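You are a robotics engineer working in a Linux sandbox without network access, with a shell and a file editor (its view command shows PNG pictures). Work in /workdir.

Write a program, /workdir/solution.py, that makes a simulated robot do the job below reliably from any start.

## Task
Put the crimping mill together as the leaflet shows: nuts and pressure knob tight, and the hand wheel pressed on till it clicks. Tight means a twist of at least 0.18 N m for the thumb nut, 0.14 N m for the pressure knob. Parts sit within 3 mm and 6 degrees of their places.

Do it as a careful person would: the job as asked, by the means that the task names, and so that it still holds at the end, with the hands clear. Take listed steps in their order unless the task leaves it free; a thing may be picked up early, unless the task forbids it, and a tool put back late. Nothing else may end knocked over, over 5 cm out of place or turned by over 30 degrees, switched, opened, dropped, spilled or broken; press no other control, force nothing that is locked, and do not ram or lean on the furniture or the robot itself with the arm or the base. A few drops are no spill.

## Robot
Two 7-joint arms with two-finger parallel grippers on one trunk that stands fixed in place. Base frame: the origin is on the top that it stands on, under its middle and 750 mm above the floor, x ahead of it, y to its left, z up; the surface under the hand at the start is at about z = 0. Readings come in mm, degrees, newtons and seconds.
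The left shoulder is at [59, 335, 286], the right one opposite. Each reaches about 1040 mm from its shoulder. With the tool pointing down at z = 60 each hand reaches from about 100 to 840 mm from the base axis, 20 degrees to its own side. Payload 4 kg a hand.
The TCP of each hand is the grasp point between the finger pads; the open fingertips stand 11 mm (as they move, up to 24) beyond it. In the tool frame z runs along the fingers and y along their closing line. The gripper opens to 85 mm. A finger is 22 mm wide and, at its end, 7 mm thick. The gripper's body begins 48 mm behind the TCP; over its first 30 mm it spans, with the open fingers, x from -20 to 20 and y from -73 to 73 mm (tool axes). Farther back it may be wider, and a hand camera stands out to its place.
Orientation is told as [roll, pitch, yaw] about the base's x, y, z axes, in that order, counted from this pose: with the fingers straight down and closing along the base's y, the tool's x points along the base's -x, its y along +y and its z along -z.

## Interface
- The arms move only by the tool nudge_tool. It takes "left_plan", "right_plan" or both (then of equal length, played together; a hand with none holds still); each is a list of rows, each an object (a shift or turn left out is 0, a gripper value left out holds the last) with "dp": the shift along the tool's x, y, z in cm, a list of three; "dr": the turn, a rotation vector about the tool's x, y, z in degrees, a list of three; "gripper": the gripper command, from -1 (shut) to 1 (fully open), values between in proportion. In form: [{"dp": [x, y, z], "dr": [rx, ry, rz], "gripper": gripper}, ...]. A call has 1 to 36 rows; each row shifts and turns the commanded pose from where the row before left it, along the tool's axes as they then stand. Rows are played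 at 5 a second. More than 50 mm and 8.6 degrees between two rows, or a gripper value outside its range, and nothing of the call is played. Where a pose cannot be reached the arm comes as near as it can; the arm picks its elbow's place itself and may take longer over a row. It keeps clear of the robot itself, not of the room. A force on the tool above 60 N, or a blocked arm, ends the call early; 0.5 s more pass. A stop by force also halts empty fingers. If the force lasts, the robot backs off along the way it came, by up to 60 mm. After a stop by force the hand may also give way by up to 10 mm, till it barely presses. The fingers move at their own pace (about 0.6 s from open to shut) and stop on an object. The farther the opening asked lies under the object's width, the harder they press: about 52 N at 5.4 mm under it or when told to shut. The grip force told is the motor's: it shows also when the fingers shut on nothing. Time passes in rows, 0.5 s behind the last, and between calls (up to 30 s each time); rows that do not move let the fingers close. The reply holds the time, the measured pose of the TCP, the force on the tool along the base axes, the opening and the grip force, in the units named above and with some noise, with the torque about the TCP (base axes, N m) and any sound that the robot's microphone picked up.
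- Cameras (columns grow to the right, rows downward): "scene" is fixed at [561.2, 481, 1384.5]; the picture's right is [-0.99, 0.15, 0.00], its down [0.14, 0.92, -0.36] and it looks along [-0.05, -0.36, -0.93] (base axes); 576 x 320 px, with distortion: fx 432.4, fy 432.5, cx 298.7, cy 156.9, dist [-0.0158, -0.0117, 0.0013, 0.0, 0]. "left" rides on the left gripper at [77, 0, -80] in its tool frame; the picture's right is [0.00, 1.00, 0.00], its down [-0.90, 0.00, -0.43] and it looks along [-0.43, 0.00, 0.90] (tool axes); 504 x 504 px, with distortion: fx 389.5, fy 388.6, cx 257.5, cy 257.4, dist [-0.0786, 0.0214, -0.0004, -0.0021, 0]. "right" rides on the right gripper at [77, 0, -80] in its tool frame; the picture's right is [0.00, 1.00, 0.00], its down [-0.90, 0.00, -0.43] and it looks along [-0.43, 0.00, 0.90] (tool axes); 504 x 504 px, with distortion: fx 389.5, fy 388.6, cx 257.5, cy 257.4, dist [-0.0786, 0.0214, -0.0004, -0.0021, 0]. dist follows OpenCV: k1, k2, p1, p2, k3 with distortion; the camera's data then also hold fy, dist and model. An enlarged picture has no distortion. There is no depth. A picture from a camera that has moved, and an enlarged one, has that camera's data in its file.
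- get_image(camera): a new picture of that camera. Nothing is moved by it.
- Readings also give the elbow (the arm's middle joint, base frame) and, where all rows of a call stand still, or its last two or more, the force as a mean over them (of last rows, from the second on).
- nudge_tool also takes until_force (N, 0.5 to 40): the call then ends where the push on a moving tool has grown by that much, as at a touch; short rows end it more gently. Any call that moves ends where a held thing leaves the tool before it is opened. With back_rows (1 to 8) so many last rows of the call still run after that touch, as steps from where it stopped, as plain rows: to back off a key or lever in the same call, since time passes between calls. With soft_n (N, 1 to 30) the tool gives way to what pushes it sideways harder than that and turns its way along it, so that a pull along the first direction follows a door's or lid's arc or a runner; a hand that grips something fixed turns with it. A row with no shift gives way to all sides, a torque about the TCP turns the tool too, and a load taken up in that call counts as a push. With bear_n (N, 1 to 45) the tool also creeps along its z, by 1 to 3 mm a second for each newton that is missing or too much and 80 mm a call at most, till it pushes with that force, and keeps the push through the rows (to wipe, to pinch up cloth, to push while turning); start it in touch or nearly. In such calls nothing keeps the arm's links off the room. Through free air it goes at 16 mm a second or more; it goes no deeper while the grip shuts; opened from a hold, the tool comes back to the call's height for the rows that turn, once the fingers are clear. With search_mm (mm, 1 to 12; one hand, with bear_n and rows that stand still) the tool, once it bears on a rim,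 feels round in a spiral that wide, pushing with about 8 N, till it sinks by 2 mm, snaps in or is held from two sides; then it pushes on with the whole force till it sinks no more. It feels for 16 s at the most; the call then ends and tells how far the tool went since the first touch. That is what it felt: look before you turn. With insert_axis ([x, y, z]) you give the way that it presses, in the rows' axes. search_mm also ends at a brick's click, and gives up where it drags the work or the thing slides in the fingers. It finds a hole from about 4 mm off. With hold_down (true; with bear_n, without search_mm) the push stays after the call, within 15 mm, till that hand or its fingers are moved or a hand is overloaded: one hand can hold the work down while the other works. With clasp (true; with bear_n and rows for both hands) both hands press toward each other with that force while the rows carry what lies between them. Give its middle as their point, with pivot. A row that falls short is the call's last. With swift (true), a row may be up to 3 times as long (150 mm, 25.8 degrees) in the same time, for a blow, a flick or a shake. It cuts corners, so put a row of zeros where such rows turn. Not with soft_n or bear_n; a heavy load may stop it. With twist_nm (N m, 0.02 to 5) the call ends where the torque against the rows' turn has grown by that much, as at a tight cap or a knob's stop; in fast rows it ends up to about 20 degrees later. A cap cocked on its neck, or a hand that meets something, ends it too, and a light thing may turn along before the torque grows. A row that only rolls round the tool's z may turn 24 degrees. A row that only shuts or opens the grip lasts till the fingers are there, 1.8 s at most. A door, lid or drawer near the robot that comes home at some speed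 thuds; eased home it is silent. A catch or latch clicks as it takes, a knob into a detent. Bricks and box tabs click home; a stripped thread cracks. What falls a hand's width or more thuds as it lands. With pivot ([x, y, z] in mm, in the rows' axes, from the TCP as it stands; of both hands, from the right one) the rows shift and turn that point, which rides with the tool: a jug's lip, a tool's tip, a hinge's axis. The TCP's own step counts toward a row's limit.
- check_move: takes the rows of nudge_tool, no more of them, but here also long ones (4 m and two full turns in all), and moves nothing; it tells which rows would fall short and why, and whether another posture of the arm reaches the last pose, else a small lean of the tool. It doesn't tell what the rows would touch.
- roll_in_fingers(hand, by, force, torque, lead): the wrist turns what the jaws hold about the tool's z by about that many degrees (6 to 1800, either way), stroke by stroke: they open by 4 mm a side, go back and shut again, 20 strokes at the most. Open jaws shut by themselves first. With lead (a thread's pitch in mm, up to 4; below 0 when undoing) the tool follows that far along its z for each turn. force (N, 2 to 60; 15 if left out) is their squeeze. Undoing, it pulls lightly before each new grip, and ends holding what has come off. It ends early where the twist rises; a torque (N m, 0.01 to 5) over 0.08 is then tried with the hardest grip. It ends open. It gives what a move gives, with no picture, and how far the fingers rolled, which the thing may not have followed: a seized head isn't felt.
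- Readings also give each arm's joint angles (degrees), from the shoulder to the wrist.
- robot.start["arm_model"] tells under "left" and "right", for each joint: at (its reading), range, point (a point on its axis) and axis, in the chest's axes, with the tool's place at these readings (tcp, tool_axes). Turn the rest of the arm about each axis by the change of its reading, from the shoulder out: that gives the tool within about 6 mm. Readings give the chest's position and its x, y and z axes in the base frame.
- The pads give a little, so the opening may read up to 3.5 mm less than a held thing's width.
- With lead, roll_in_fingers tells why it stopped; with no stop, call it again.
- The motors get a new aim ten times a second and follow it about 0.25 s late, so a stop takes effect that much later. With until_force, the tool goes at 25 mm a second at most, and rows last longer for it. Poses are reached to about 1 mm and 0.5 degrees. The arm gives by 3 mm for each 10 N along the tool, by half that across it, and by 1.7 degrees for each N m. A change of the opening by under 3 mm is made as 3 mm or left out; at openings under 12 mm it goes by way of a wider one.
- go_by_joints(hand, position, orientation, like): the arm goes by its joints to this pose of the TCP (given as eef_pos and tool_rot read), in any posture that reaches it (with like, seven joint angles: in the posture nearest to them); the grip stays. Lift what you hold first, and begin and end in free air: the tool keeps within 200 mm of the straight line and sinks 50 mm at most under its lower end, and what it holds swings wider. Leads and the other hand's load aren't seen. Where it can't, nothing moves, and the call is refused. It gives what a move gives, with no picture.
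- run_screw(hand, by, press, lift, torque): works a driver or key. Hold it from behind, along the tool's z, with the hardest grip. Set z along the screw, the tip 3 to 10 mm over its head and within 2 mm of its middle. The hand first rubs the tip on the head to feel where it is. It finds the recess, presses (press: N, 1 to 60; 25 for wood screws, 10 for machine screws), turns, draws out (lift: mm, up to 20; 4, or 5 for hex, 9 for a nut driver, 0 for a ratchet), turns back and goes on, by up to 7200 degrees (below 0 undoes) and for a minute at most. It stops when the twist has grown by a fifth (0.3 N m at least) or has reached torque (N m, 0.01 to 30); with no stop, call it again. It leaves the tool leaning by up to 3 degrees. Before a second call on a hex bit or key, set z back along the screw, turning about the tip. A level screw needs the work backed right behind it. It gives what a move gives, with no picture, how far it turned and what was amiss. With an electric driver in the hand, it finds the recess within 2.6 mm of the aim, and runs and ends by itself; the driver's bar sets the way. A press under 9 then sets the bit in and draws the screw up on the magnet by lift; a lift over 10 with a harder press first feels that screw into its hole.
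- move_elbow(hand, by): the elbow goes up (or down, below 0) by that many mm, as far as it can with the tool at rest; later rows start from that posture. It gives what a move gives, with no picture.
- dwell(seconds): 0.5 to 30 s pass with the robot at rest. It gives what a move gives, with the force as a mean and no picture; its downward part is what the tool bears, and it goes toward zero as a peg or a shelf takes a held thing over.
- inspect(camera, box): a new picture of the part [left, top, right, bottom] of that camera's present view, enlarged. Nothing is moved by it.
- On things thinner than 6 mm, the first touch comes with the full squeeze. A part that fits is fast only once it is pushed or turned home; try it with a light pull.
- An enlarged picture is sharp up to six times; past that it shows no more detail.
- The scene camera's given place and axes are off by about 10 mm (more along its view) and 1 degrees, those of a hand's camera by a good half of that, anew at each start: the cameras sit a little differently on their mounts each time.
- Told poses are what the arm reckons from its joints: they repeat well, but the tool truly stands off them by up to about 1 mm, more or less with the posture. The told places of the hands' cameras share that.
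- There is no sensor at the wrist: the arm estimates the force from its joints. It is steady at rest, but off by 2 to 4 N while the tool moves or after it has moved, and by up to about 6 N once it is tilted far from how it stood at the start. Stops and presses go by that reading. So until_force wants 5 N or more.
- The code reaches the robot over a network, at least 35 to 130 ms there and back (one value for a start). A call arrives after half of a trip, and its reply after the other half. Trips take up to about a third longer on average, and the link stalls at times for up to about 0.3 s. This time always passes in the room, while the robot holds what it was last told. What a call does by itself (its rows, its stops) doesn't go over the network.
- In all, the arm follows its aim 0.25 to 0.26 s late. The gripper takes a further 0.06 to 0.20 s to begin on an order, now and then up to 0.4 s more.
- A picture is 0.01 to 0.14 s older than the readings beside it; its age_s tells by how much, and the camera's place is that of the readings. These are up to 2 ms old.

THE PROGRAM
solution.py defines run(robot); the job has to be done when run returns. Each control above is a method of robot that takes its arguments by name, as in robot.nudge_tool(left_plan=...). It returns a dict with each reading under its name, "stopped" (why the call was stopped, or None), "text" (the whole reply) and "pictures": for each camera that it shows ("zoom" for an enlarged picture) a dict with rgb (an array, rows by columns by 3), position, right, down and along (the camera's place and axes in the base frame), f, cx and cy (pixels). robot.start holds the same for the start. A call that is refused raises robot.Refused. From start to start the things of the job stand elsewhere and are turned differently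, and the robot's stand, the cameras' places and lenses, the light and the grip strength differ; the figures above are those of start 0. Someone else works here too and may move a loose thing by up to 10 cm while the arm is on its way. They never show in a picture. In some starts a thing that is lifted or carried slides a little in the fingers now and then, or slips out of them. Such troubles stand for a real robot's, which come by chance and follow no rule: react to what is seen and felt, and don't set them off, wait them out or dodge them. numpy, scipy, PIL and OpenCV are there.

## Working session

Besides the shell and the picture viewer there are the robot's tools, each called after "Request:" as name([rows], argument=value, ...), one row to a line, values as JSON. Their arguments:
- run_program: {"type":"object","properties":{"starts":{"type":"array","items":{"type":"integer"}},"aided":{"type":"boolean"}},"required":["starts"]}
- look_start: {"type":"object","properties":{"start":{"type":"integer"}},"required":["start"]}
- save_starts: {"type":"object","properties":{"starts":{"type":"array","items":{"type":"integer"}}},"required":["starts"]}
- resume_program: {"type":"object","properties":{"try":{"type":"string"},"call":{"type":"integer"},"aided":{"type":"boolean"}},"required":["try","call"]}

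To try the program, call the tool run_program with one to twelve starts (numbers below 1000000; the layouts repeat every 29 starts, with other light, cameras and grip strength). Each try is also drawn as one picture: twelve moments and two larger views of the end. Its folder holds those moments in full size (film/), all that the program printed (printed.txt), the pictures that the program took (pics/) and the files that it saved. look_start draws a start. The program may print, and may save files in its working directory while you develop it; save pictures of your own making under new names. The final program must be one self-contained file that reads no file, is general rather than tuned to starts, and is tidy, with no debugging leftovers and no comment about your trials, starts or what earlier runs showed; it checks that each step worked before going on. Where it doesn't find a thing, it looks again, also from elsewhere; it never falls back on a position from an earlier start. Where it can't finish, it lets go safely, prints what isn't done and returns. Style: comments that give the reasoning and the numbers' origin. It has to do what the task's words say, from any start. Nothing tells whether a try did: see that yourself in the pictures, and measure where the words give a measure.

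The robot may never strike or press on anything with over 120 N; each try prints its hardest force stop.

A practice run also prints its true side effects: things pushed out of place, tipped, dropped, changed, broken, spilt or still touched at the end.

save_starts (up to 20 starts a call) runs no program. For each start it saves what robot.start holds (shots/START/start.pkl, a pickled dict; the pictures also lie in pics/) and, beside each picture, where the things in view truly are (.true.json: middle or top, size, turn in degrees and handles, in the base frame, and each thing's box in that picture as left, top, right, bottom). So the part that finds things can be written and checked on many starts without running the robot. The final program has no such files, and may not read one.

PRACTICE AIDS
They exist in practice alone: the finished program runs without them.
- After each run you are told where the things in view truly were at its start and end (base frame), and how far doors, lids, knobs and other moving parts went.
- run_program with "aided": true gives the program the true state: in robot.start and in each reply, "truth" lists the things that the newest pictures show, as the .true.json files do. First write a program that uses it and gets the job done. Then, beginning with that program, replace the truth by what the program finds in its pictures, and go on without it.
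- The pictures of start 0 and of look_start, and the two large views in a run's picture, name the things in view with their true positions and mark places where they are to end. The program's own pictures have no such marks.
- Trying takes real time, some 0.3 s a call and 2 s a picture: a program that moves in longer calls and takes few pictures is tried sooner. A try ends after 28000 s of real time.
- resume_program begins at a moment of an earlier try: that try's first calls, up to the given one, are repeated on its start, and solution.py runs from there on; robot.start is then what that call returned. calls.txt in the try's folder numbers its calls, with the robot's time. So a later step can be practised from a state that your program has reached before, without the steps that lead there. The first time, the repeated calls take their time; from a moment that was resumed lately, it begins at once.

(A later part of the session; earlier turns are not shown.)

```bash
cd /workdir/runs/027_start3; grep -v '^      #' log.txt | cut -c1-200 | awk '/== thumb/{p=1} !p' | grep -vE '^   (frame True|inserted)' | head -150
```

```text
   recognise frame 0.88 [ 548.86 -123.43   -5.64]
   mount right [-1.06  2.2  -6.37 -0.49  0.09  0.37] frame [ 543.95 -118.85    0.02    0.      0.     67.45]
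   leaflet [354.02 -96.75   0.     0.     0.    89.  ]
   leaflet fit [339.42 -90.97   0.78   0.31   0.08  90.31] 0.5285957845354663
   mount right [-1.34  2.15 -6.07 -0.5   0.14  0.31] frame [ 544.13 -118.81   -0.17    0.      0.     67.51]
   mount left [-3.41  0.27  1.32  0.   -0.19 -0.52] frame [ 542.74 -118.9    -0.04    0.      0.     67.41]
   recognise tray 0.96 [520.09 191.71  -0.14]
   recognise tray 0.83 [520.37 192.42   0.84]
   read yoke merit 0.93 at [414.3 149.2  19.1] tilt 0
   read yoke merit 0.39 at [413.7 126.7  18.6] tilt 1
   read yoke merit 0.31 at [439.5 153.2  31.5] tilt 95
   read delivery table merit 0.76 at [631.8 139.9  26.3] tilt 0
   read delivery table merit 0.39 at [631.6 114.2  25.5] tilt 0
   read delivery table merit 0.35 at [657.2 161.3  27.6] tilt 5
   read feed table merit 0.76 at [564.1 141.2  26.7] tilt 0
   read feed table merit 0.34 at [476.1 159.   25.5] tilt 0
   read feed table merit 0.29 at [390.6 289.6  26. ] tilt 77
   read pressure bar merit 0.86 at [489.2 147.9  19.1] tilt 1
   read pressure bar merit 0.37 at [568.3  57.2  11.8] tilt 83
   read pressure bar merit 0.42 at [371.8 126.7   8.4] tilt 4
   read hand wheel merit 0.86 at [421.7 276.8  32. ] tilt 0
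   read hand wheel merit 0.39 at [403.1 277.3  30.8] tilt 0
   read hand wheel merit 0.27 at [421.5  66.1  30.4] tilt 1
   read pressure knob merit 0.76 at [571.3 316.4  24.9] tilt 2
   read pressure knob merit 0.54 at [573.4 320.3  22.1] tilt 16
   read pressure knob merit 0.50 at [575.2 316.9  22.5] tilt 13
   read thumb nut merit 0.88 at [624.1 302.2  13. ] tilt 0
   read thumb nut merit 0.80 at [522.1 358.3   8. ] tilt 0
   recognise tray 0.99 [ 535.09 -404.56   -0.83]
   recognise tray 0.97 [ 534.63 -404.     -0.62]
   read upper roller merit 0.72 at [ 427.9 -368.8   23.9] tilt 1
   read upper roller merit 0.49 at [ 424.6 -368.5   20.7] tilt 2
   read upper roller merit 0.38 at [ 435.1 -372.2   25.3] tilt 0
   read lower roller merit 0.61 at [ 495.9 -370.9   21.1] tilt 1
   read lower roller merit 0.50 at [ 492.6 -371.9   24.5] tilt 0
   read lower roller merit 0.31 at [ 466.6 -371.5   19.3] tilt 0
   read paper guide merit 0.97 at [ 696.8 -445.5    9.7] tilt 0
   read paper guide merit 0.94 at [ 470.9 -266.1   14.4] tilt 0
   read paper guide merit 0.75 at [ 471.6 -268.8   15. ] tilt 0
   read low bearing merit 0.91 at [ 590.9 -350.9   10.8] tilt 0
   read low bearing merit 0.90 at [ 677.5 -400.1   10.8] tilt 0
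   read top bearing merit 0.88 at [ 568.1 -433.9   13.5] tilt 0
   read top bearing merit 0.85 at [ 648.1 -519.6   13.5] tilt 0
   read top bearing merit 0.36 at [ 634.5 -350.9   19.3] tilt 90
   read middle bearing merit 0.86 at [ 640.1 -350.3   18.4] tilt 0
   read middle bearing merit 0.37 at [ 381.9 -309.9   10.7] tilt 89
   read middle bearing merit 0.77 at [ 373.9 -332.2   13.4] tilt 0
   front -112.5873315362086
== feed table at call 79 t 171.1 real 288 cpu 119
   read feed table merit 0.88 at [564.5 141.2  26.3] tilt 0 moved [ 0.02 -0.23 -0.38  0.49 -0.03 -0.  ]
   plan feed table  left cost 0.3 drop 0.0 tilt 0 lean 0 hold 1.00
   load True firm 0.94 n 376 slid 0.94 moved [-0.11 -0.06  0.07 -0.13  0.01 -0.04]
   load True firm 0.94 n 376 slid 0.94 moved [-0.   -0.01  0.01 -0.03 -0.   -0.02]
   seat feed table off [ 0.    0.11 -0.01 -0.1  -0.11 -0.19] [(0.9, 430, 6.3), (0.59, 404, 8.7), (0.38, 404, 11.3), (0.2, 412, 17.7)]
== delivery table at call 101 t 231.3 real 341 cpu 121
   read delivery table merit 0.99 at [632.4 140.2  25.6] tilt 0 moved [ 0.38 -0.6  -0.73 -0.13 -0.37 -0.02]
   plan delivery table  left cost 1.3 drop 0.0 tilt 5 lean 5 hold 1.00
   load True firm 0.97 n 182 slid 0.97 moved [-0.17  0.02  0.4  -0.04  0.4   0.  ]
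   load True firm 0.96 n 182 slid 0.96 moved [ 0.05  0.02  0.04  0.03 -0.03 -0.02]
   seat delivery table off [ 0.36  0.09 -0.28  0.06 -0.07  0.21] [(0.98, 250, 5.6), (0.98, 250, 5.6), (0.45, 238, 11.5), (0.24, 228, 16.6)]
== paper guide at call 121 t 253.8 real 367 cpu 122
   read paper guide merit 0.86 at [ 470.9 -266.2   14.8] tilt 0 moved [-0.04 -0.02  0.48 -0.29  0.41  0.11]
   plan paper guide  right cost 0.1 drop 1.7 tilt 0 lean 0 hold 1.00
   load True firm 0.96 n 129 slid 0.93 moved [ 0.05  0.07  0.56  0.07 -0.28  0.13]
   load True firm 0.94 n 132 slid 0.93 moved [-0.01 -0.04  0.   -0.07 -0.05 -0.01]
   seat paper guide off [ 0.39  0.48 -0.36 -1.49 -0.69  0.13] [(0.92, 230, 49.5), (0.98, 231, 49.9), (0.98, 251, 50.2)]
== paper guide at call 143 t 283.8 real 401 cpu 124
   read paper guide merit 0.90 at [ 697.  -445.4    9.1] tilt 1 moved [-0.13 -0.19 -0.6  -0.76 -0.77  0.67]
   plan paper guide  right cost 0.8 drop 0.0 tilt 1 lean 0 hold 0.81
   load True firm 0.87 n 133 slid 0.90 moved [-0.2  -0.03 -0.11 -0.17 -0.26  0.06]
   load True firm 0.95 n 133 slid 0.91 moved [-0.16  0.   -0.04 -0.03  0.17 -0.  ]
   seat paper guide off [ 0.54  0.16 -0.53 -0.84 -0.9   0.06] [(0.95, 232, 49.6), (0.96, 234, 50.0), (0.94, 264, 50.4)]
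== low bearing at call 164 t 310.7 real 430 cpu 127
   read low bearing merit 0.95 at [ 591.1 -351.    11.5] tilt 0 moved [-0.08 -0.22  0.71  0.08  0.08  0.14]
   plan low bearing  right cost 0.4 drop 0.0 tilt 5 lean 5 hold 1.00
   load True firm 0.96 n 274 slid 0.96 moved [ 0.12  0.11  0.21  0.12 -0.06  0.18]
   load True firm 0.97 n 274 slid 0.97 moved [ 0.03 -0.03 -0.01 -0.11 -0.13 -0.08]
   seat low bearing off [ 0.27  0.12  0.73 -0.27 -0.01 -0.16] [(0.4, 80, 28.2), (0.39, 80, 28.8), (0.33, 78, 30.9), (0.2, 84, 37.5), (0.22, 88, 40.0), (0.22, 104, 46.6), (0.22, 100, 47.8), (0.22, 95, 
== low bearing at call 188 t 343.0 real 481 cpu 131
   read low bearing merit 0.97 at [ 677.7 -400.2   10.9] tilt 0 moved [ 0.21 -0.14  0.11  0.01  0.17  0.38]
   plan low bearing  right cost 1.8 drop 10.1 tilt 0 lean 0 hold 0.62
   load True firm 0.93 n 282 slid 0.94 moved [-0.03  0.06 -0.04 -0.07  0.05  0.17]
   load True firm 0.94 n 282 slid 0.94 moved [ 0.02 -0.02 -0.01 -0.02 -0.04  0.01]
   seat low bearing off [-0.01 -0.44 -0.47 -0.13 -1.26 -0.65] [(0.33, 64, 28.7), (0.34, 68, 29.2), (0.24, 66, 34.5), (0.19, 64, 39.3), (0.18, 94, 40.9), (0.11, 102, 44.3), (0.22, 86, 48.0), (0.29, 100
== lower roller at call 212 t 375.9 real 531 cpu 136
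   read lower roller merit 0.70 at [ 496.1 -371.3   21.4] tilt 4 moved [-0.38 -0.26  0.18 -3.46 -0.96 -0.48]
   plan lower roller  right cost 0.5 drop 10.0 tilt 4 lean 0 hold 1.00
   load True firm 0.57 n 539 slid 0.63 moved [-0.7   0.24 -1.51 -0.    0.92 -0.11]
   load True firm 0.61 n 542 slid 0.62 moved [-0.04 -0.09 -0.22 -0.    0.14 -0.09]
   seat lower roller off [ 0.28 -0.54 -0.43  0.    0.2  -0.12] [(0.79, 606, 33.5), (0.52, 606, 35.3), (0.59, 614, 37.2), (0.47, 678, 40.5), (0.35, 622, 45.3), (0.36, 624, 47.0), (0.32, 616, 52.0), (0.
== middle bearing at call 233 t 407.2 real 569 cpu 140
   read middle bearing merit 0.93 at [ 640.4 -350.2   18.5] tilt 0 moved [ 0.01 -0.3   0.09  0.29 -0.28  0.17]
   plan middle bearing  right cost 0.1 drop 3.0 tilt 0 lean 0 hold 1.00
   load True firm 0.95 n 390 slid 0.95 moved [-0.11  0.05 -0.11 -0.13  0.12 -0.  ]
   load True firm 0.92 n 380 slid 0.92 moved [-0.02  0.01 -0.01  0.    0.04 -0.01]
   seat middle bearing off [-0.65  0.28 -0.47 -0.21  0.04 -0.47] [(0.38, 190, 48.3), (0.38, 192, 48.5), (0.23, 206, 53.9), (0.35, 214, 56.8), (0.4, 214, 57.9), (0.24, 240, 63.3), (0.29, 295, 69.1), (0
== middle bearing at call 256 t 436.0 real 612 cpu 145
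   read middle bearing merit 0.87 at [ 373.6 -332.3   12.7] tilt 0 moved [-0.19  0.25 -0.73 -0.04  0.32  0.11]
   plan middle bearing  right cost 0.7 drop 3.0 tilt 5 lean 5 hold 1.00
   load True firm 0.94 n 389 slid 0.94 moved [-0.17  0.26 -0.4   0.42  0.1  -0.21]
   load True firm 0.93 n 388 slid 0.93 moved [-0.02 -0.02 -0.01  0.    0.01  0.  ]
   seat middle bearing off [ 0.08 -0.06 -0.12  0.1   0.1  -0.1 ] [(0.37, 180, 47.8), (0.37, 180, 48.0), (0.23, 206, 55.3), (0.22, 204, 55.5), (0.16, 210, 61.9), (0.26, 266, 63.5), (0.3, 249, 68.2), (0
== upper roller at call 279 t 465.7 real 657 cpu 150
   read upper roller merit 0.77 at [ 428.6 -368.8   23.7] tilt 0 moved [ 0.15 -0.65 -0.29 -0.01  0.41  0.09]
   plan upper roller  right cost 0.2 drop 0.0 tilt 0 lean 0 hold 1.00
   load True firm 0.56 n 494 slid 0.55 moved [-0.28  0.06 -0.53 -0.    0.54 -0.04]
   load True firm 0.58 n 500 slid 0.58 moved [-0.11 -0.01 -0.21  0.    0.35  0.02]
   seat upper roller off [-0.14  0.72  0.44 -0.    0.63 -0.08] [(0.7, 510, 61.6), (0.67, 482, 62.3), (0.53, 520, 65.9), (0.42, 524, 68.6), (0.39, 522, 71.2), (0.29, 530, 76.8), (0.23, 534, 81.5), (0.2
== top bearing at call 299 t 494.7 real 693 cpu 153
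   read top bearing merit 0.91 at [ 568.7 -434.2   14.1] tilt 0 moved [-0.37 -0.53  0.63  0.35  0.14 -0.08]
   plan top bearing  right cost 0.4 drop 7.0 tilt 0 lean 0 hold 0.95
   load True firm 0.84 n 259 slid 0.85 moved [-0.11  0.06 -0.1  -0.06  0.06  0.03]
   load True firm 0.84 n 258 slid 0.84 moved [ 0.   -0.01 -0.01 -0.05 -0.01 -0.02]
   seat top bearing off [ 0.08 -0.43  0.33 -0.01  0.07  0.03] [(0.97, 198, 70.6), (0.97, 198, 70.8), (0.97, 202, 71.0), (0.59, 200, 77.8), (0.36, 272, 83.4), (0.29, 288, 88.4), (0.29, 324, 91.6), (0.3
== top bearing at call 319 t 519.0 real 727 cpu 156
   read top bearing merit 0.77 at [ 648.4 -519.3   13.7] tilt 0 moved [ 0.27  0.28  0.22  0.11  0.06 -0.09]
   plan top bearing  right cost 0.8 drop 6.3 tilt 0 lean 0 hold 0.85
   load True firm 0.79 n 262 slid 0.79 moved [ 0.01  0.06  0.02 -0.1   0.11 -0.02]
   load True firm 0.80 n 253 slid 0.80 moved [ 0.04  0.02 -0.02  0.06 -0.13  0.01]
   seat top bearing off [-0.66 -0.16 -0.09 -0.19 -0.34 -0.1 ] [(0.96, 202, 70.5), (0.87, 186, 70.8), (0.63, 204, 78.2), (0.64, 204, 78.4), (0.48, 254, 82.8), (0.34, 266, 85.9), (0.21, 295, 91.8), (0.2
== pressure bar at call 342 t 549.3 real 778 cpu 159
   read pressure bar merit 0.98 at [490.7 148.   17.9] tilt 0 moved [ 0.13 -1.53 -1.18 -0.71 -0.6   0.06]
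   plan pressure bar  right cost 0.0 drop 0.0 tilt 0 lean 0 hold 1.00
   load True firm 0.88 n 376 slid 0.87 moved [-0.24 -0.06 -0.75 -0.19  0.85 -0.  ]
   load True firm 0.81 n 376 slid 0.87 moved [-0.02 -0.1   0.25  0.07 -0.2   0.16]
   seat pressure bar off [ 0.44 -0.45  0.65  0.47  0.09  0.15] [(0.79, 364, 85.1), (0.82, 314, 86.0), (0.79, 298, 87.8), (0.75, 290, 93.1), (0.58, 294, 96.2), (0.89, 802, 83.9), (0.85, 822, 85.0), (0.
== yoke at call 366 t 576.8 real 817 cpu 161
   read yoke merit 0.91 at [415.6 149.4  17.5] tilt 0 moved [ 0.25 -1.32 -1.61 -0.22 -0.27 -0.03]
   plan yoke  right cost 0.0 drop 0.0 tilt 0 lean 0 hold 1.00
   load True firm 0.80 n 276 slid 0.80 moved [-0.03 -0.01  0.06  0.07  0.14  0.02]
   load True firm 0.79 n 276 slid 0.78 moved [ 0.    0.05 -0.01 -0.03  0.01 -0.01]
   seat yoke off [-0.13  0.33  0.03  0.31  0.33  0.19] [(0.78, 312, 93.6), (0.83, 312, 93.8), (0.49, 294, 98.8), (0.34, 282, 104.8), (0.28, 290, 110.5), (0.23, 288, 111.5), (0.21, 284, 114.6), (0.21, 
```

```bash
cd /workdir; ls; ls dev; wc -l dev/m*.py dev/x_*.py
```

```text
dev
pics
runs
shots
solution.py
start0
build.py
crops.py
dims.py
dv.py
leaflet.png
m0_geom.py
m1_parts.py
m2_fit.py
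m3_arm.py
m4_plan.py
m5_find.py
m6_room.py
m7_job.py
m9_run.py
mosaic.py
mount3.pkl
pm.py
seeds3.pkl
sheet.py
t.py
t2.py
t3.py
truth3.pkl
x_col.py
x_exp.py
x_log.py
x_run.py
xlib.py
   262 dev/m0_geom.py
   352 dev/m1_parts.py
   163 dev/m2_fit.py
   273 dev/m3_arm.py
   148 dev/m4_plan.py
   206 dev/m5_find.py
   268 dev/m6_room.py
   408 dev/m7_job.py
     9 dev/m9_run.py
    14 dev/mosaic.py
    42 dev/x_col.py
    29 dev/x_exp.py
   120 dev/x_log.py
     3 dev/x_run.py
  2297 total
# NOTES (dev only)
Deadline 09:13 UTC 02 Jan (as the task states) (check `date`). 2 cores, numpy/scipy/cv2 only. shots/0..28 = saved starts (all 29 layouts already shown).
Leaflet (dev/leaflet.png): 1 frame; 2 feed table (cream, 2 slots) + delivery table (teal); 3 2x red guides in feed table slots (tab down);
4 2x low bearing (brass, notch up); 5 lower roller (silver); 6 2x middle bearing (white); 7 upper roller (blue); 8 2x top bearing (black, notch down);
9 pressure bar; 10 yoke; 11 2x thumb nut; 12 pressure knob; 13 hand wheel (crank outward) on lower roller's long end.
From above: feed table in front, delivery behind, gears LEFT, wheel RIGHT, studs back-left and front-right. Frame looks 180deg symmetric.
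R(tool)=Rz(yaw)Ry(pitch)Rx(roll)@diag(-1,1,-1). Arms mirrored; j7=0 when yaw=azimuth(from shoulder)+180; j7 rises with yaw for RIGHT, falls for LEFT. nudge returns no pictures; picture ~0.4s real.
```

```bash
cd /workdir/dev; cat m7_job.py
```

```text
# ---------------------------------------------------------------- the job
HOVER = 5.0     # mm before a part would engage, where it is lined up by sight
EASY = 6.0      # a plan that costs more has a shallow grip or a joint near its end, so a way round is weighed too
DETOUR = 3.0    # what it costs to set a part down and take it afresh


class Impasse(Trouble):
    """A trouble that beginning the step afresh would only make worse."""


class Job(Room):
    # -------- planning
    def free_seats(self, kind):
        taken = [thing.seat[:3, 3] for thing in self.parts if thing.kind is kind and thing.seat is not None]
        return [seat for seat in kind.seats if all(np.linalg.norm(seat[:3, 3] - place) > 10 for place in taken)]

    def seat_targets(self, kind, frame):
        return [(frame @ seat @ twin, seat @ twin) for seat in self.free_seats(kind) for twin in kind.twins]

    def spot_targets(self, kind, relief):
        """Poses for a part to rest in at three roomy places. Between the things that stand on it, there is table."""
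        feet = np.vstack([carry(thing.pose, thing.kind.shape.skin) for thing in (self.frame, self.leaflet, *self.trays)])
        free = np.zeros(Relief.SIZE, np.uint8)
        cv2.fillConvexPoly(free, cv2.convexHull(Relief.cells(feet[feet[:, 2] < 20])[:, ::-1].astype(np.int32)), 1)
        free &= relief.grown[0] < self.frame.pose[2, 3] + TRAY_FLOOR + 2.5
        room = cv2.distanceTransform(free, cv2.DIST_L2, 3)[::5, ::5]
        places = (5 * np.argwhere(room > kind.radius + 4) + Relief.CORNER).astype(float)
        worth = np.minimum(room[room > kind.radius + 4], kind.radius + 45) - np.linalg.norm(places - self.frame.middle[:2], axis=1) / 8
        spots = []
        for place in places[np.argsort(-worth)]:
            if len(spots) < 3 and all(np.linalg.norm(place - spot) > 100 for spot in spots):
                spots.append(place)
        return [(shift(*spot, self.floor_at((*spot, 0))) @ turn(EZ, yaw) @ rest, None)
                for spot in spots for rest in kind.rests for yaw in range(0, max(180, kind.period(rest)), 30)]

    def direct_plan(self, kind, pose, relief):
        hands = {hand: np.linalg.norm(hand.pose[:2, 3] - pose[:2, 3]) / 600
                 + (self.holding_pose(hand, self.frame.pose)[0] if kind is WHEEL else 0) for hand in self.hands}
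        return cheapest(plans_for(kind, pose, grips_on(kind, pose, relief), self.seat_targets(kind, self.frame.pose), hands, relief))

    def plan(self, thing):
        """How to bring a part to its seat, or else to a place from where that is easier; None if there is no way."""
        kind, relief = thing.kind, self.relief(thing)
        best = self.direct_plan(kind, thing.pose, relief)
        # What could roll away or topple is set down only if nothing else will do.
        if best and (best.cost < EASY + 4 * thing.set_down or kind.round_about is not None and kind is not NUT):
            return best
        grips, hands = grips_on(kind, thing.pose, relief), {hand: DETOUR for hand in self.hands}
        ways = [cheapest(plans_for(kind, thing.pose, grips, [target], hands, relief)) for target in self.spot_targets(kind, relief)]
        for plan in sorted(filter(None, ways), key=lambda plan: plan.cost):
            if best and plan.cost > best.cost:
                break
            sequel = self.direct_plan(kind, plan.target, relief)
            # With no way on from there, the part must at least come nearer to upright, or once lie more freely.
            if sequel or kind.tilt(plan.target) < kind.tilt(thing.pose) + (-20 if thing.set_down else 20):
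                plan.cost += sequel.cost if sequel else 20 + kind.tilt(plan.target) / 10
                best = plan if not best or plan.cost < best.cost else best
        return best

    def holding_pose(self, pressing_hand, frame):
        """Where the other hand holds the mill down, on the yoke's far end, while this one presses on the wheel.

        Returns (cost, pose). The wheel's hand leans outward by about 30 degrees to be clear of the yoke.
        """
        holder = self.other(pressing_hand)
        pressing = pressing_hand.links(frame @ WHEEL.seats[0] @ turn(EY, 30) @ FINGERS_DOWN)
        poses = frame @ shift(-55, -12, 101) @ pointing_down(12, 24) @ shift(0, 0, -finger_tip(0))
        along = poses[:, :3, :3].transpose(0, 2, 1) @ frame[:3, 0]
        gaps = np.array([np.linalg.norm(holder.links(pose)[:, None] - pressing, axis=2).min() for pose in poses])
        # Best with the camera and the lean away from the other hand, and the fingers' wide side along the yoke.
        costs = (holder.strain(poses) + beyond(-gaps, -240, -135) + 0.04 * tilt_of(poses) - 3 * along[:, 2]
                 + 0.5 * (1 + along[:, 0]) + beyond(np.abs(along[:, 1]), 0.2, 0.7))
        return costs.min(), poses[costs.argmin()]

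    def choose_front(self):
        """The frame is the same from both ends, so the wheel is given the end where it is easier to press on."""
        wheel = self.find(WHEEL)[0]

        def cost(frame):
            mill = [Thing(kind, frame @ seat) for kind in (YOKE, NUT, KNOB) for seat in kind.seats]
            relief = Relief([self.stand, self.leaflet, self.frame, *self.trays, *mill], frame[2, 3])
            hands = {hand: self.holding_pose(hand, frame)[0] for hand in self.hands}
            plan = cheapest(plans_for(WHEEL, wheel.pose, grips_on(WHEEL, wheel.pose, relief),
                                      self.seat_targets(WHEEL, frame), hands, relief))
            return plan.cost if plan else 100 + min(hands.values())

        self.move_frame(min((self.frame.pose @ twin for twin in FRAME.twins), key=cost))

    # -------- taking
    def find(self, kind):
        if not self.loose(kind):
            self.seek(kind)
        return self.loose(kind)

    def close_views(self, thing, plan):
        """Two close views of a part; with a plan, the second is from where the fingers will come down."""
        field = 2 * thing.kind.radius + 40
        if not plan:
            hand = self.hand_for(thing.middle)
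            self.go_over(hand, thing.middle, 220)
            first = hand.look(thing.middle, field)
            self.go_over(hand, thing.middle, 220, unlike=first)
            return [first, hand.look(thing.middle, field)]
        hand, relief, views = plan.hand, self.relief(), []
        self.make_way_for(hand)
        ready = shift(0, 0, 45) @ thing.pose @ plan.grip
        # With the tool 60 mm back the camera is right over the part, which gives 25 degrees between the two sights.
        sides = [shift(0, 0, 10) @ ready @ shift(x, y, 0) for x, y in ((-60, 0), (-30, 50), (-30, -50), (50, 0))]
        for pose in (next((pose for pose in sides if np.isfinite(hand.strain(pose))), ready), ready):
            hand.travel(shift(0, 0, max(0, relief.lift(carry(pose, hand.outline()), 12) + 12)) @ pose, relief)
            views.append(hand.look(thing.middle, field))
        return views

    def examine(self, thing, plan):
        """Takes a part's pose afresh, and returns the plan that suits it then."""
        for _ in range(3):
            score, pose = read_part(self.close_views(thing, plan), thing.kind, thing.middle, self.floor_at(thing.middle),
                                    self.around(thing), [thing.pose])
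            if score < SURE - 0.07:
                self.forget(thing)
                raise Trouble(f"the {thing.kind.name} isn't seen where it lay")
            thing.pose, looked = pose, plan and plan.hand
            plan = self.plan(thing)
            if plan and plan.hand is looked:
                return plan
        raise Trouble(f"no grip is found for the {thing.kind.name}")

    def close_on(self, hand, thing, faces, grip):
        """Grips a part, and returns the pose that the fingers came down from."""
        goal = thing.pose @ grip
        above = shift(unit(EZ - goal[2, 1] * goal[:3, 1]) * (2 * min(thing.kind.radius, 15) + 10)) @ goal
        hand.open_to(faces.width + APPROACH_SLACK)
        hand.travel(above, self.relief())
        if hand.glide(goal, 5, until_force=8):
            hand.glide(above)
            raise Trouble(f"the fingers met something on their way down to the {thing.kind.name}")
        hand.open_to(0)
        width = hand.opening
        if not -4.5 < width - faces.width < 2:
            hand.open_to(max(width, faces.width) + APPROACH_SLACK)
            hand.glide(above)
            raise Trouble(f"the fingers shut to {width:.1f} mm on the {thing.kind.name}, which is {faces.width} mm wide")
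        # The pads centre the part and square it with themselves.
        held = inverse(hand.pose) @ thing.pose
        axes = held @ faces.axes
        held = turned_about(held, swing(axes[:3, 1], np.sign(axes[1, 1]) * EY), axes[:3, 3])
        hand.load, hand.faces = thing, faces
        hand.taken = hand.load_pose = shift(0, -axes[1, 3], 0) @ held
        return above

    def check_hold(self, hand):
        if hand.opening < hand.faces.width - 5:
            thing, hand.load = hand.load, None
            thing.pose = hand.pose @ hand.load_pose
            self.forget(thing)
            raise Trouble(f"the {thing.kind.name} has left the fingers")

    def sight_load(self, hand):
        """Takes afresh how the part sits in the fingers. Returns the views, or None if they don't show the part."""
        self.check_hold(hand)
        thing, shape = hand.load, hand.load.kind.shape
        views = [hand.look(carry(hand.pose @ hand.load_pose, shape.middle), 2 * shape.radius + 25), hand.look()]
        tool, pads = views[0].tool, inverse(hand.taken)
        pads[:3, 3] = hand.faces.axes[:3, 3]
        others, expected = self.around(thing, tool @ hand.load_pose), tool @ hand.taken
        # The pads leave it free only to slide and turn between them, and it does so only now and then.
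        firm = information_about(pads, (0.4, 0.3, 0.6, 0.5, 1.0, 0.5))
        slid = information_about(pads, (1.5, 0.3, 5.0, 0.5, 10.0, 0.5))
        best = fit_edges(shape, tool @ hand.load_pose, views, 3, firm, others, expected)
        slides = itertools.product((0, 3, 6), (0, -8, 8, -18, 18)) if best.support < 0.75 else [(0, 0)]
        starts = [shift(0, 0, -down) @ expected @ pads @ turn(EY, angle) @ inverse(pads) for down, angle in slides]
        other = max((fit_edges(shape, start, views, 3, slid, others, expected) for start in starts), key=lambda fit: fit.support)
        if other.support > max(best.support + 0.08, 0.45):
            best, hand.taken = other, inverse(tool) @ other.pose
        if best.support < 0.4:
            return None
        hand.load_pose = inverse(tool) @ best.pose
        return views

    # -------- letting go
    def lift_clear(self, hand):
        """Rises till the fingers have room to open fully."""
        lift = self.relief().lift(carry(hand.aim, hand_shape(85).skin), 4) + 10
        if lift > 0:
            hand.glide(shift(0, 0, max(lift, 30)) @ hand.aim, 10)
        hand.open_to(85)

    def let_go(self, hand):
        thing, hand.load = hand.load, None
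        thing.pose = hand.pose @ hand.load_pose
        hand.open_to(max(hand.opening, hand.faces.width + RELEASE_SLACK))
        self.lift_clear(hand)

    def set_down(self, hand, target):
        hand.travel(shift(0, 0, 25) @ target @ inverse(hand.load_pose), self.relief())
        self.sight_load(hand)
        goal = target @ inverse(hand.load_pose)
        hand.follow(steps_between(hand.aim, shift(0, 0, 15) @ goal, 8) + steps_between(
            shift(0, 0, 15) @ goal, shift(0, 0, -2) @ goal, 3), until_force=6)
        self.let_go(hand)

    def put_back(self, hand):
        """Sets the load down where it was taken, or at a free place if that was on the frame."""
        thing = hand.load
        targets = [thing.pose]
        if np.linalg.norm(thing.middle - self.frame.middle) < FRAME.radius:
            targets = [pose for pose, _ in self.spot_targets(thing.kind, self.relief())] or targets
        tools = np.array(targets) @ inverse(hand.load_pose)
        self.set_down(hand, targets[np.argmin(hand.strain(tools) + 0.1 * tilt_of(tools))])

    # -------- seating
    def tool_for(self, hand, seat, short):
        """The tool's pose that holds its load so many mm short of the seat."""
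        return self.frame.pose @ shift(hand.load.kind.way * short) @ seat @ inverse(hand.load_pose)

    def line_up(self, hand, seat):
        """Brings the load before its seat and corrects by sight, with the load and the frame in the same pictures."""
        kind, near = hand.load.kind, False
        for _ in range(6):
            if not near:
                hand.travel(self.tool_for(hand, seat, kind.entry + HOVER + 6), self.relief())
            views = self.sight_load(hand)
            if not views:
                raise Trouble(f"the {kind.name} isn't seen in the fingers as it was taken")
            near = self.sight_frame(views)
            if not near:
                self.find_frame()
                continue
            goal = self.tool_for(hand, seat, kind.entry + HOVER)
            distance, angle = apart(hand.pose, goal)
            if distance < 1.2 and angle < 1:
                return
            hand.glide(goal, 8)
        if not near:
            raise Trouble(f"the frame isn't seen beside the {kind.name}")

    def insert(self, hand, seat):
        """Brings the load as far into its seat as it goes freely. Where it catches, it is tried a little aside."""
        kind, way = hand.load.kind, self.frame.pose[:3, :3] @ hand.load.kind.way
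        sides = [np.zeros(3)] * 2 + [0.9 * side * axis for axis in np.eye(3) if not axis @ kind.way for side in SIDES]
        for aside in sides:
            self.line_up(hand, seat)
            fingers = carry(self.tool_for(hand, seat, 0), finger_sweep(hand.faces.width, RELEASE_SLACK))
            drop = np.clip(self.relief().lift(fingers) + TIP_GAP, 0, kind.drop)
            before, goal = (self.tool_for(hand, shift(aside) @ seat, short) for short in (kind.entry + 2, drop))
            hand.follow([before] + steps_between(before, goal, 4), until_force=8)
            # A chamfer needs a push to centre the part. The frame slides from 16 N sideways.
            for push in (10, 14, 18, None) if kind.way[2] else (10, None):
                self.check_hold(hand)
                short = (hand.pose - goal)[:3, 3] @ way
                if short < 1.2 + 1.2 * kind.tight:
                    return
                if push:
                    hand.glide(goal, 2, until_force=push)
            self.back_out(hand, seat)
        raise Trouble(f"the {kind.name} stops {short:.1f} mm short of its seat")

    def back_out(self, hand, seat):
        hand.glide(self.tool_for(hand, seat, hand.load.kind.entry + HOVER + 6), 5)

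    def sight_seat(self, hand, thing, seat, allowed):
        """Whether a part that was let go at its seat sits within the allowed mm of it; its pose is taken afresh."""
        kind, views = thing.kind, []
        for _ in range(3):
            if views:
                self.go_over(hand, carry(self.frame.pose @ seat, kind.middle), 200, unlike=views[-1])
            thing.pose = self.frame.pose @ seat
            views += [hand.look(), hand.look(thing.middle, 2 * kind.radius + 25)]
            if not self.sight_frame(views[-2:]):
                self.find_frame()
                views = [hand.look()]
            home, others = self.frame.pose @ seat, self.around(thing)
            fits = [fit_edges(kind.shape, shift(0, 0, height) @ home, views, 3, (0.7, 0.7, 3, 3, 3, 1.5), others)
                    for height in np.arange(0, kind.entry + 4, 3.5)]
            scores = [merit(fit, kind, views, others, whole=False) * (fit.count > 40) for fit in fits]
            thing.pose = fits[np.argmax(scores)].pose
            distance, angle = apart(home, thing.pose)
            if max(scores) > SURE and distance < allowed and angle < 4:
                return True
        if max(scores) < SURE - 0.07:
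            self.forget(thing)
            raise Trouble(f"the {kind.name} isn't seen at its seat")
        return False

    # -------- threads and the wheel
    def take_along_axis(self, thing, seat):
        """Grips a nut or knob that stands on its thread so that the wrist can turn it; returns the hand."""
        home = self.frame.pose @ seat
        thing.pose = shift(0, 0, thing.pose[2, 3] - home[2, 3]) @ home
        options = [(hand.strain(thing.pose @ grip) + cost + np.linalg.norm(hand.pose[:3, 3] - thing.middle) / 400, hand, faces, grip)
                   for faces, grip, cost in grips_on(thing.kind, thing.pose, self.relief(thing))
                   for hand in self.hands if hand.can_screw(thing.pose @ grip)]
        _, hand, faces, grip = min(options, key=lambda option: option[0])
        self.make_way_for(hand)
        hand.travel(shift(0, 0, 45) @ thing.pose @ grip, self.relief())
        before = self.frame.pose
        self.sight_frame([hand.look()])
        thing.pose = self.frame.pose @ inverse(before) @ thing.pose
        self.close_on(hand, thing, faces, grip)
        return hand

    def screw_down(self, hand, seat):
        thing, kind = hand.load, hand.load.kind
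        pitch, twist = kind.thread
        if not hand.can_screw(hand.pose) or np.linalg.norm(hand.load_pose[:2, 3]) > 1.2:
            self.let_go(hand)
        for _ in range(3):
            hand = hand if hand.load else self.take_along_axis(thing, seat)
            # The first half turn is made in one grip and under a light push, so that the thread takes.
            hand.nudge([{}] * 4 + [{"dr": [0, 0, 20]}] * 8, bear_n=6, twist_nm=twist)
            for _ in range(int(kind.tight / pitch / 1.5) + 2):
                stopped = self.link.call("roll_in_fingers", hand=hand.side, by=540, force=15, torque=twist, lead=pitch)["stopped"]
                if stopped:
                    break
            hand.aim = hand.pose
            self.let_go(hand)
            if self.sight_seat(hand, thing, seat, 1.6) and "rose to the torque" in (stopped or ""):
                return
        raise Impasse(f"the {kind.name} doesn't come tight on its seat")

    def press_on(self, hand, seat):
        """Presses the wheel till it clicks. That takes more than the mill's friction, so the other hand holds it down."""
        holder, way = self.other(hand), self.frame.pose[:3, 0]
        try:
            if "snap" not in self.link.sounds:
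                holder.open_to(6)
                holder.travel(self.holding_pose(hand, self.frame.pose)[1] @ shift(0, 0, -4), self.relief())
                holder.nudge([{}] * 12, bear_n=28, hold_down=True)
                for _ in range(9):      # each push adds about 5 N
                    if hand.push(-4 * way)["stopped"] or "snap" in self.link.sounds:
                        break
                hand.ease(way)
                holder.aim = holder.pose
                holder.glide(shift(0, 0, 50) @ holder.aim, 15)
                holder.go_home(self.relief())
        finally:
            if "snap" not in self.link.sounds:
                self.back_out(hand, seat)
        if "snap" not in self.link.sounds:
            raise Trouble("the hand wheel doesn't click")
        self.let_go(hand)

    # -------- the steps
    def fit(self, kind):
        """Fits one part of this kind; on the way it may be set down, to be turned over or brought nearer."""
        for _ in range(5):
            thing, plan = min(((thing, self.plan(thing)) for thing in self.find(kind)),
                              key=lambda entry: entry[1].cost if entry[1] else np.inf)
            plan = self.examine(thing, plan)
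            hand, seat = plan.hand, plan.seat
            hand.glide(self.close_on(hand, thing, plan.faces, plan.grip), 8)
            self.check_hold(hand)
            if seat is not None:
                break
            self.set_down(hand, plan.target)
            thing.set_down = True
        else:
            raise Trouble(f"the {kind.name} doesn't come to lie so that it can be fitted")
        self.link.sounds.clear()
        self.insert(hand, seat)
        if kind.thread:
            self.screw_down(hand, seat)
        elif kind is WHEEL:
            self.press_on(hand, seat)
        else:
            self.let_go(hand)
            if not self.sight_seat(hand, thing, seat, 2.4):
                raise Trouble(f"the {kind.name} sits {apart(self.frame.pose @ seat, thing.pose)[0]:.0f} mm off its seat")
        thing.seat = seat
        self.move_frame(self.frame.pose)

    def empty_hands(self):
        for hand in self.hands:
            hand.aim = hand.pose
            if hand.load:
                with contextlib.suppress(Trouble):
                    self.check_hold(hand)
                    self.put_back(hand)
            if hand.load:
                self.let_go(hand)
            self.lift_clear(hand)

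    def persist(self, step, *arguments):
        """Does a step; after a trouble the hands are emptied, the frame is looked for, and it is begun afresh."""
        for attempt in range(7):
            try:
                if attempt:
                    self.empty_hands()
                    self.find_frame()
                return step(*arguments)
            except Trouble as trouble:
                if isinstance(trouble, Impasse) or attempt == 6:
                    raise
                print(f"Trying again: {trouble}.")

    def assemble(self):
        self.persist(self.survey)
        self.persist(self.choose_front)
        for kind in PARTS:
            while self.free_seats(kind):
                self.persist(self.fit, kind)

    def withdraw(self):
        self.empty_hands()
        for hand in self.hands:
            hand.go_home(self.relief())
```

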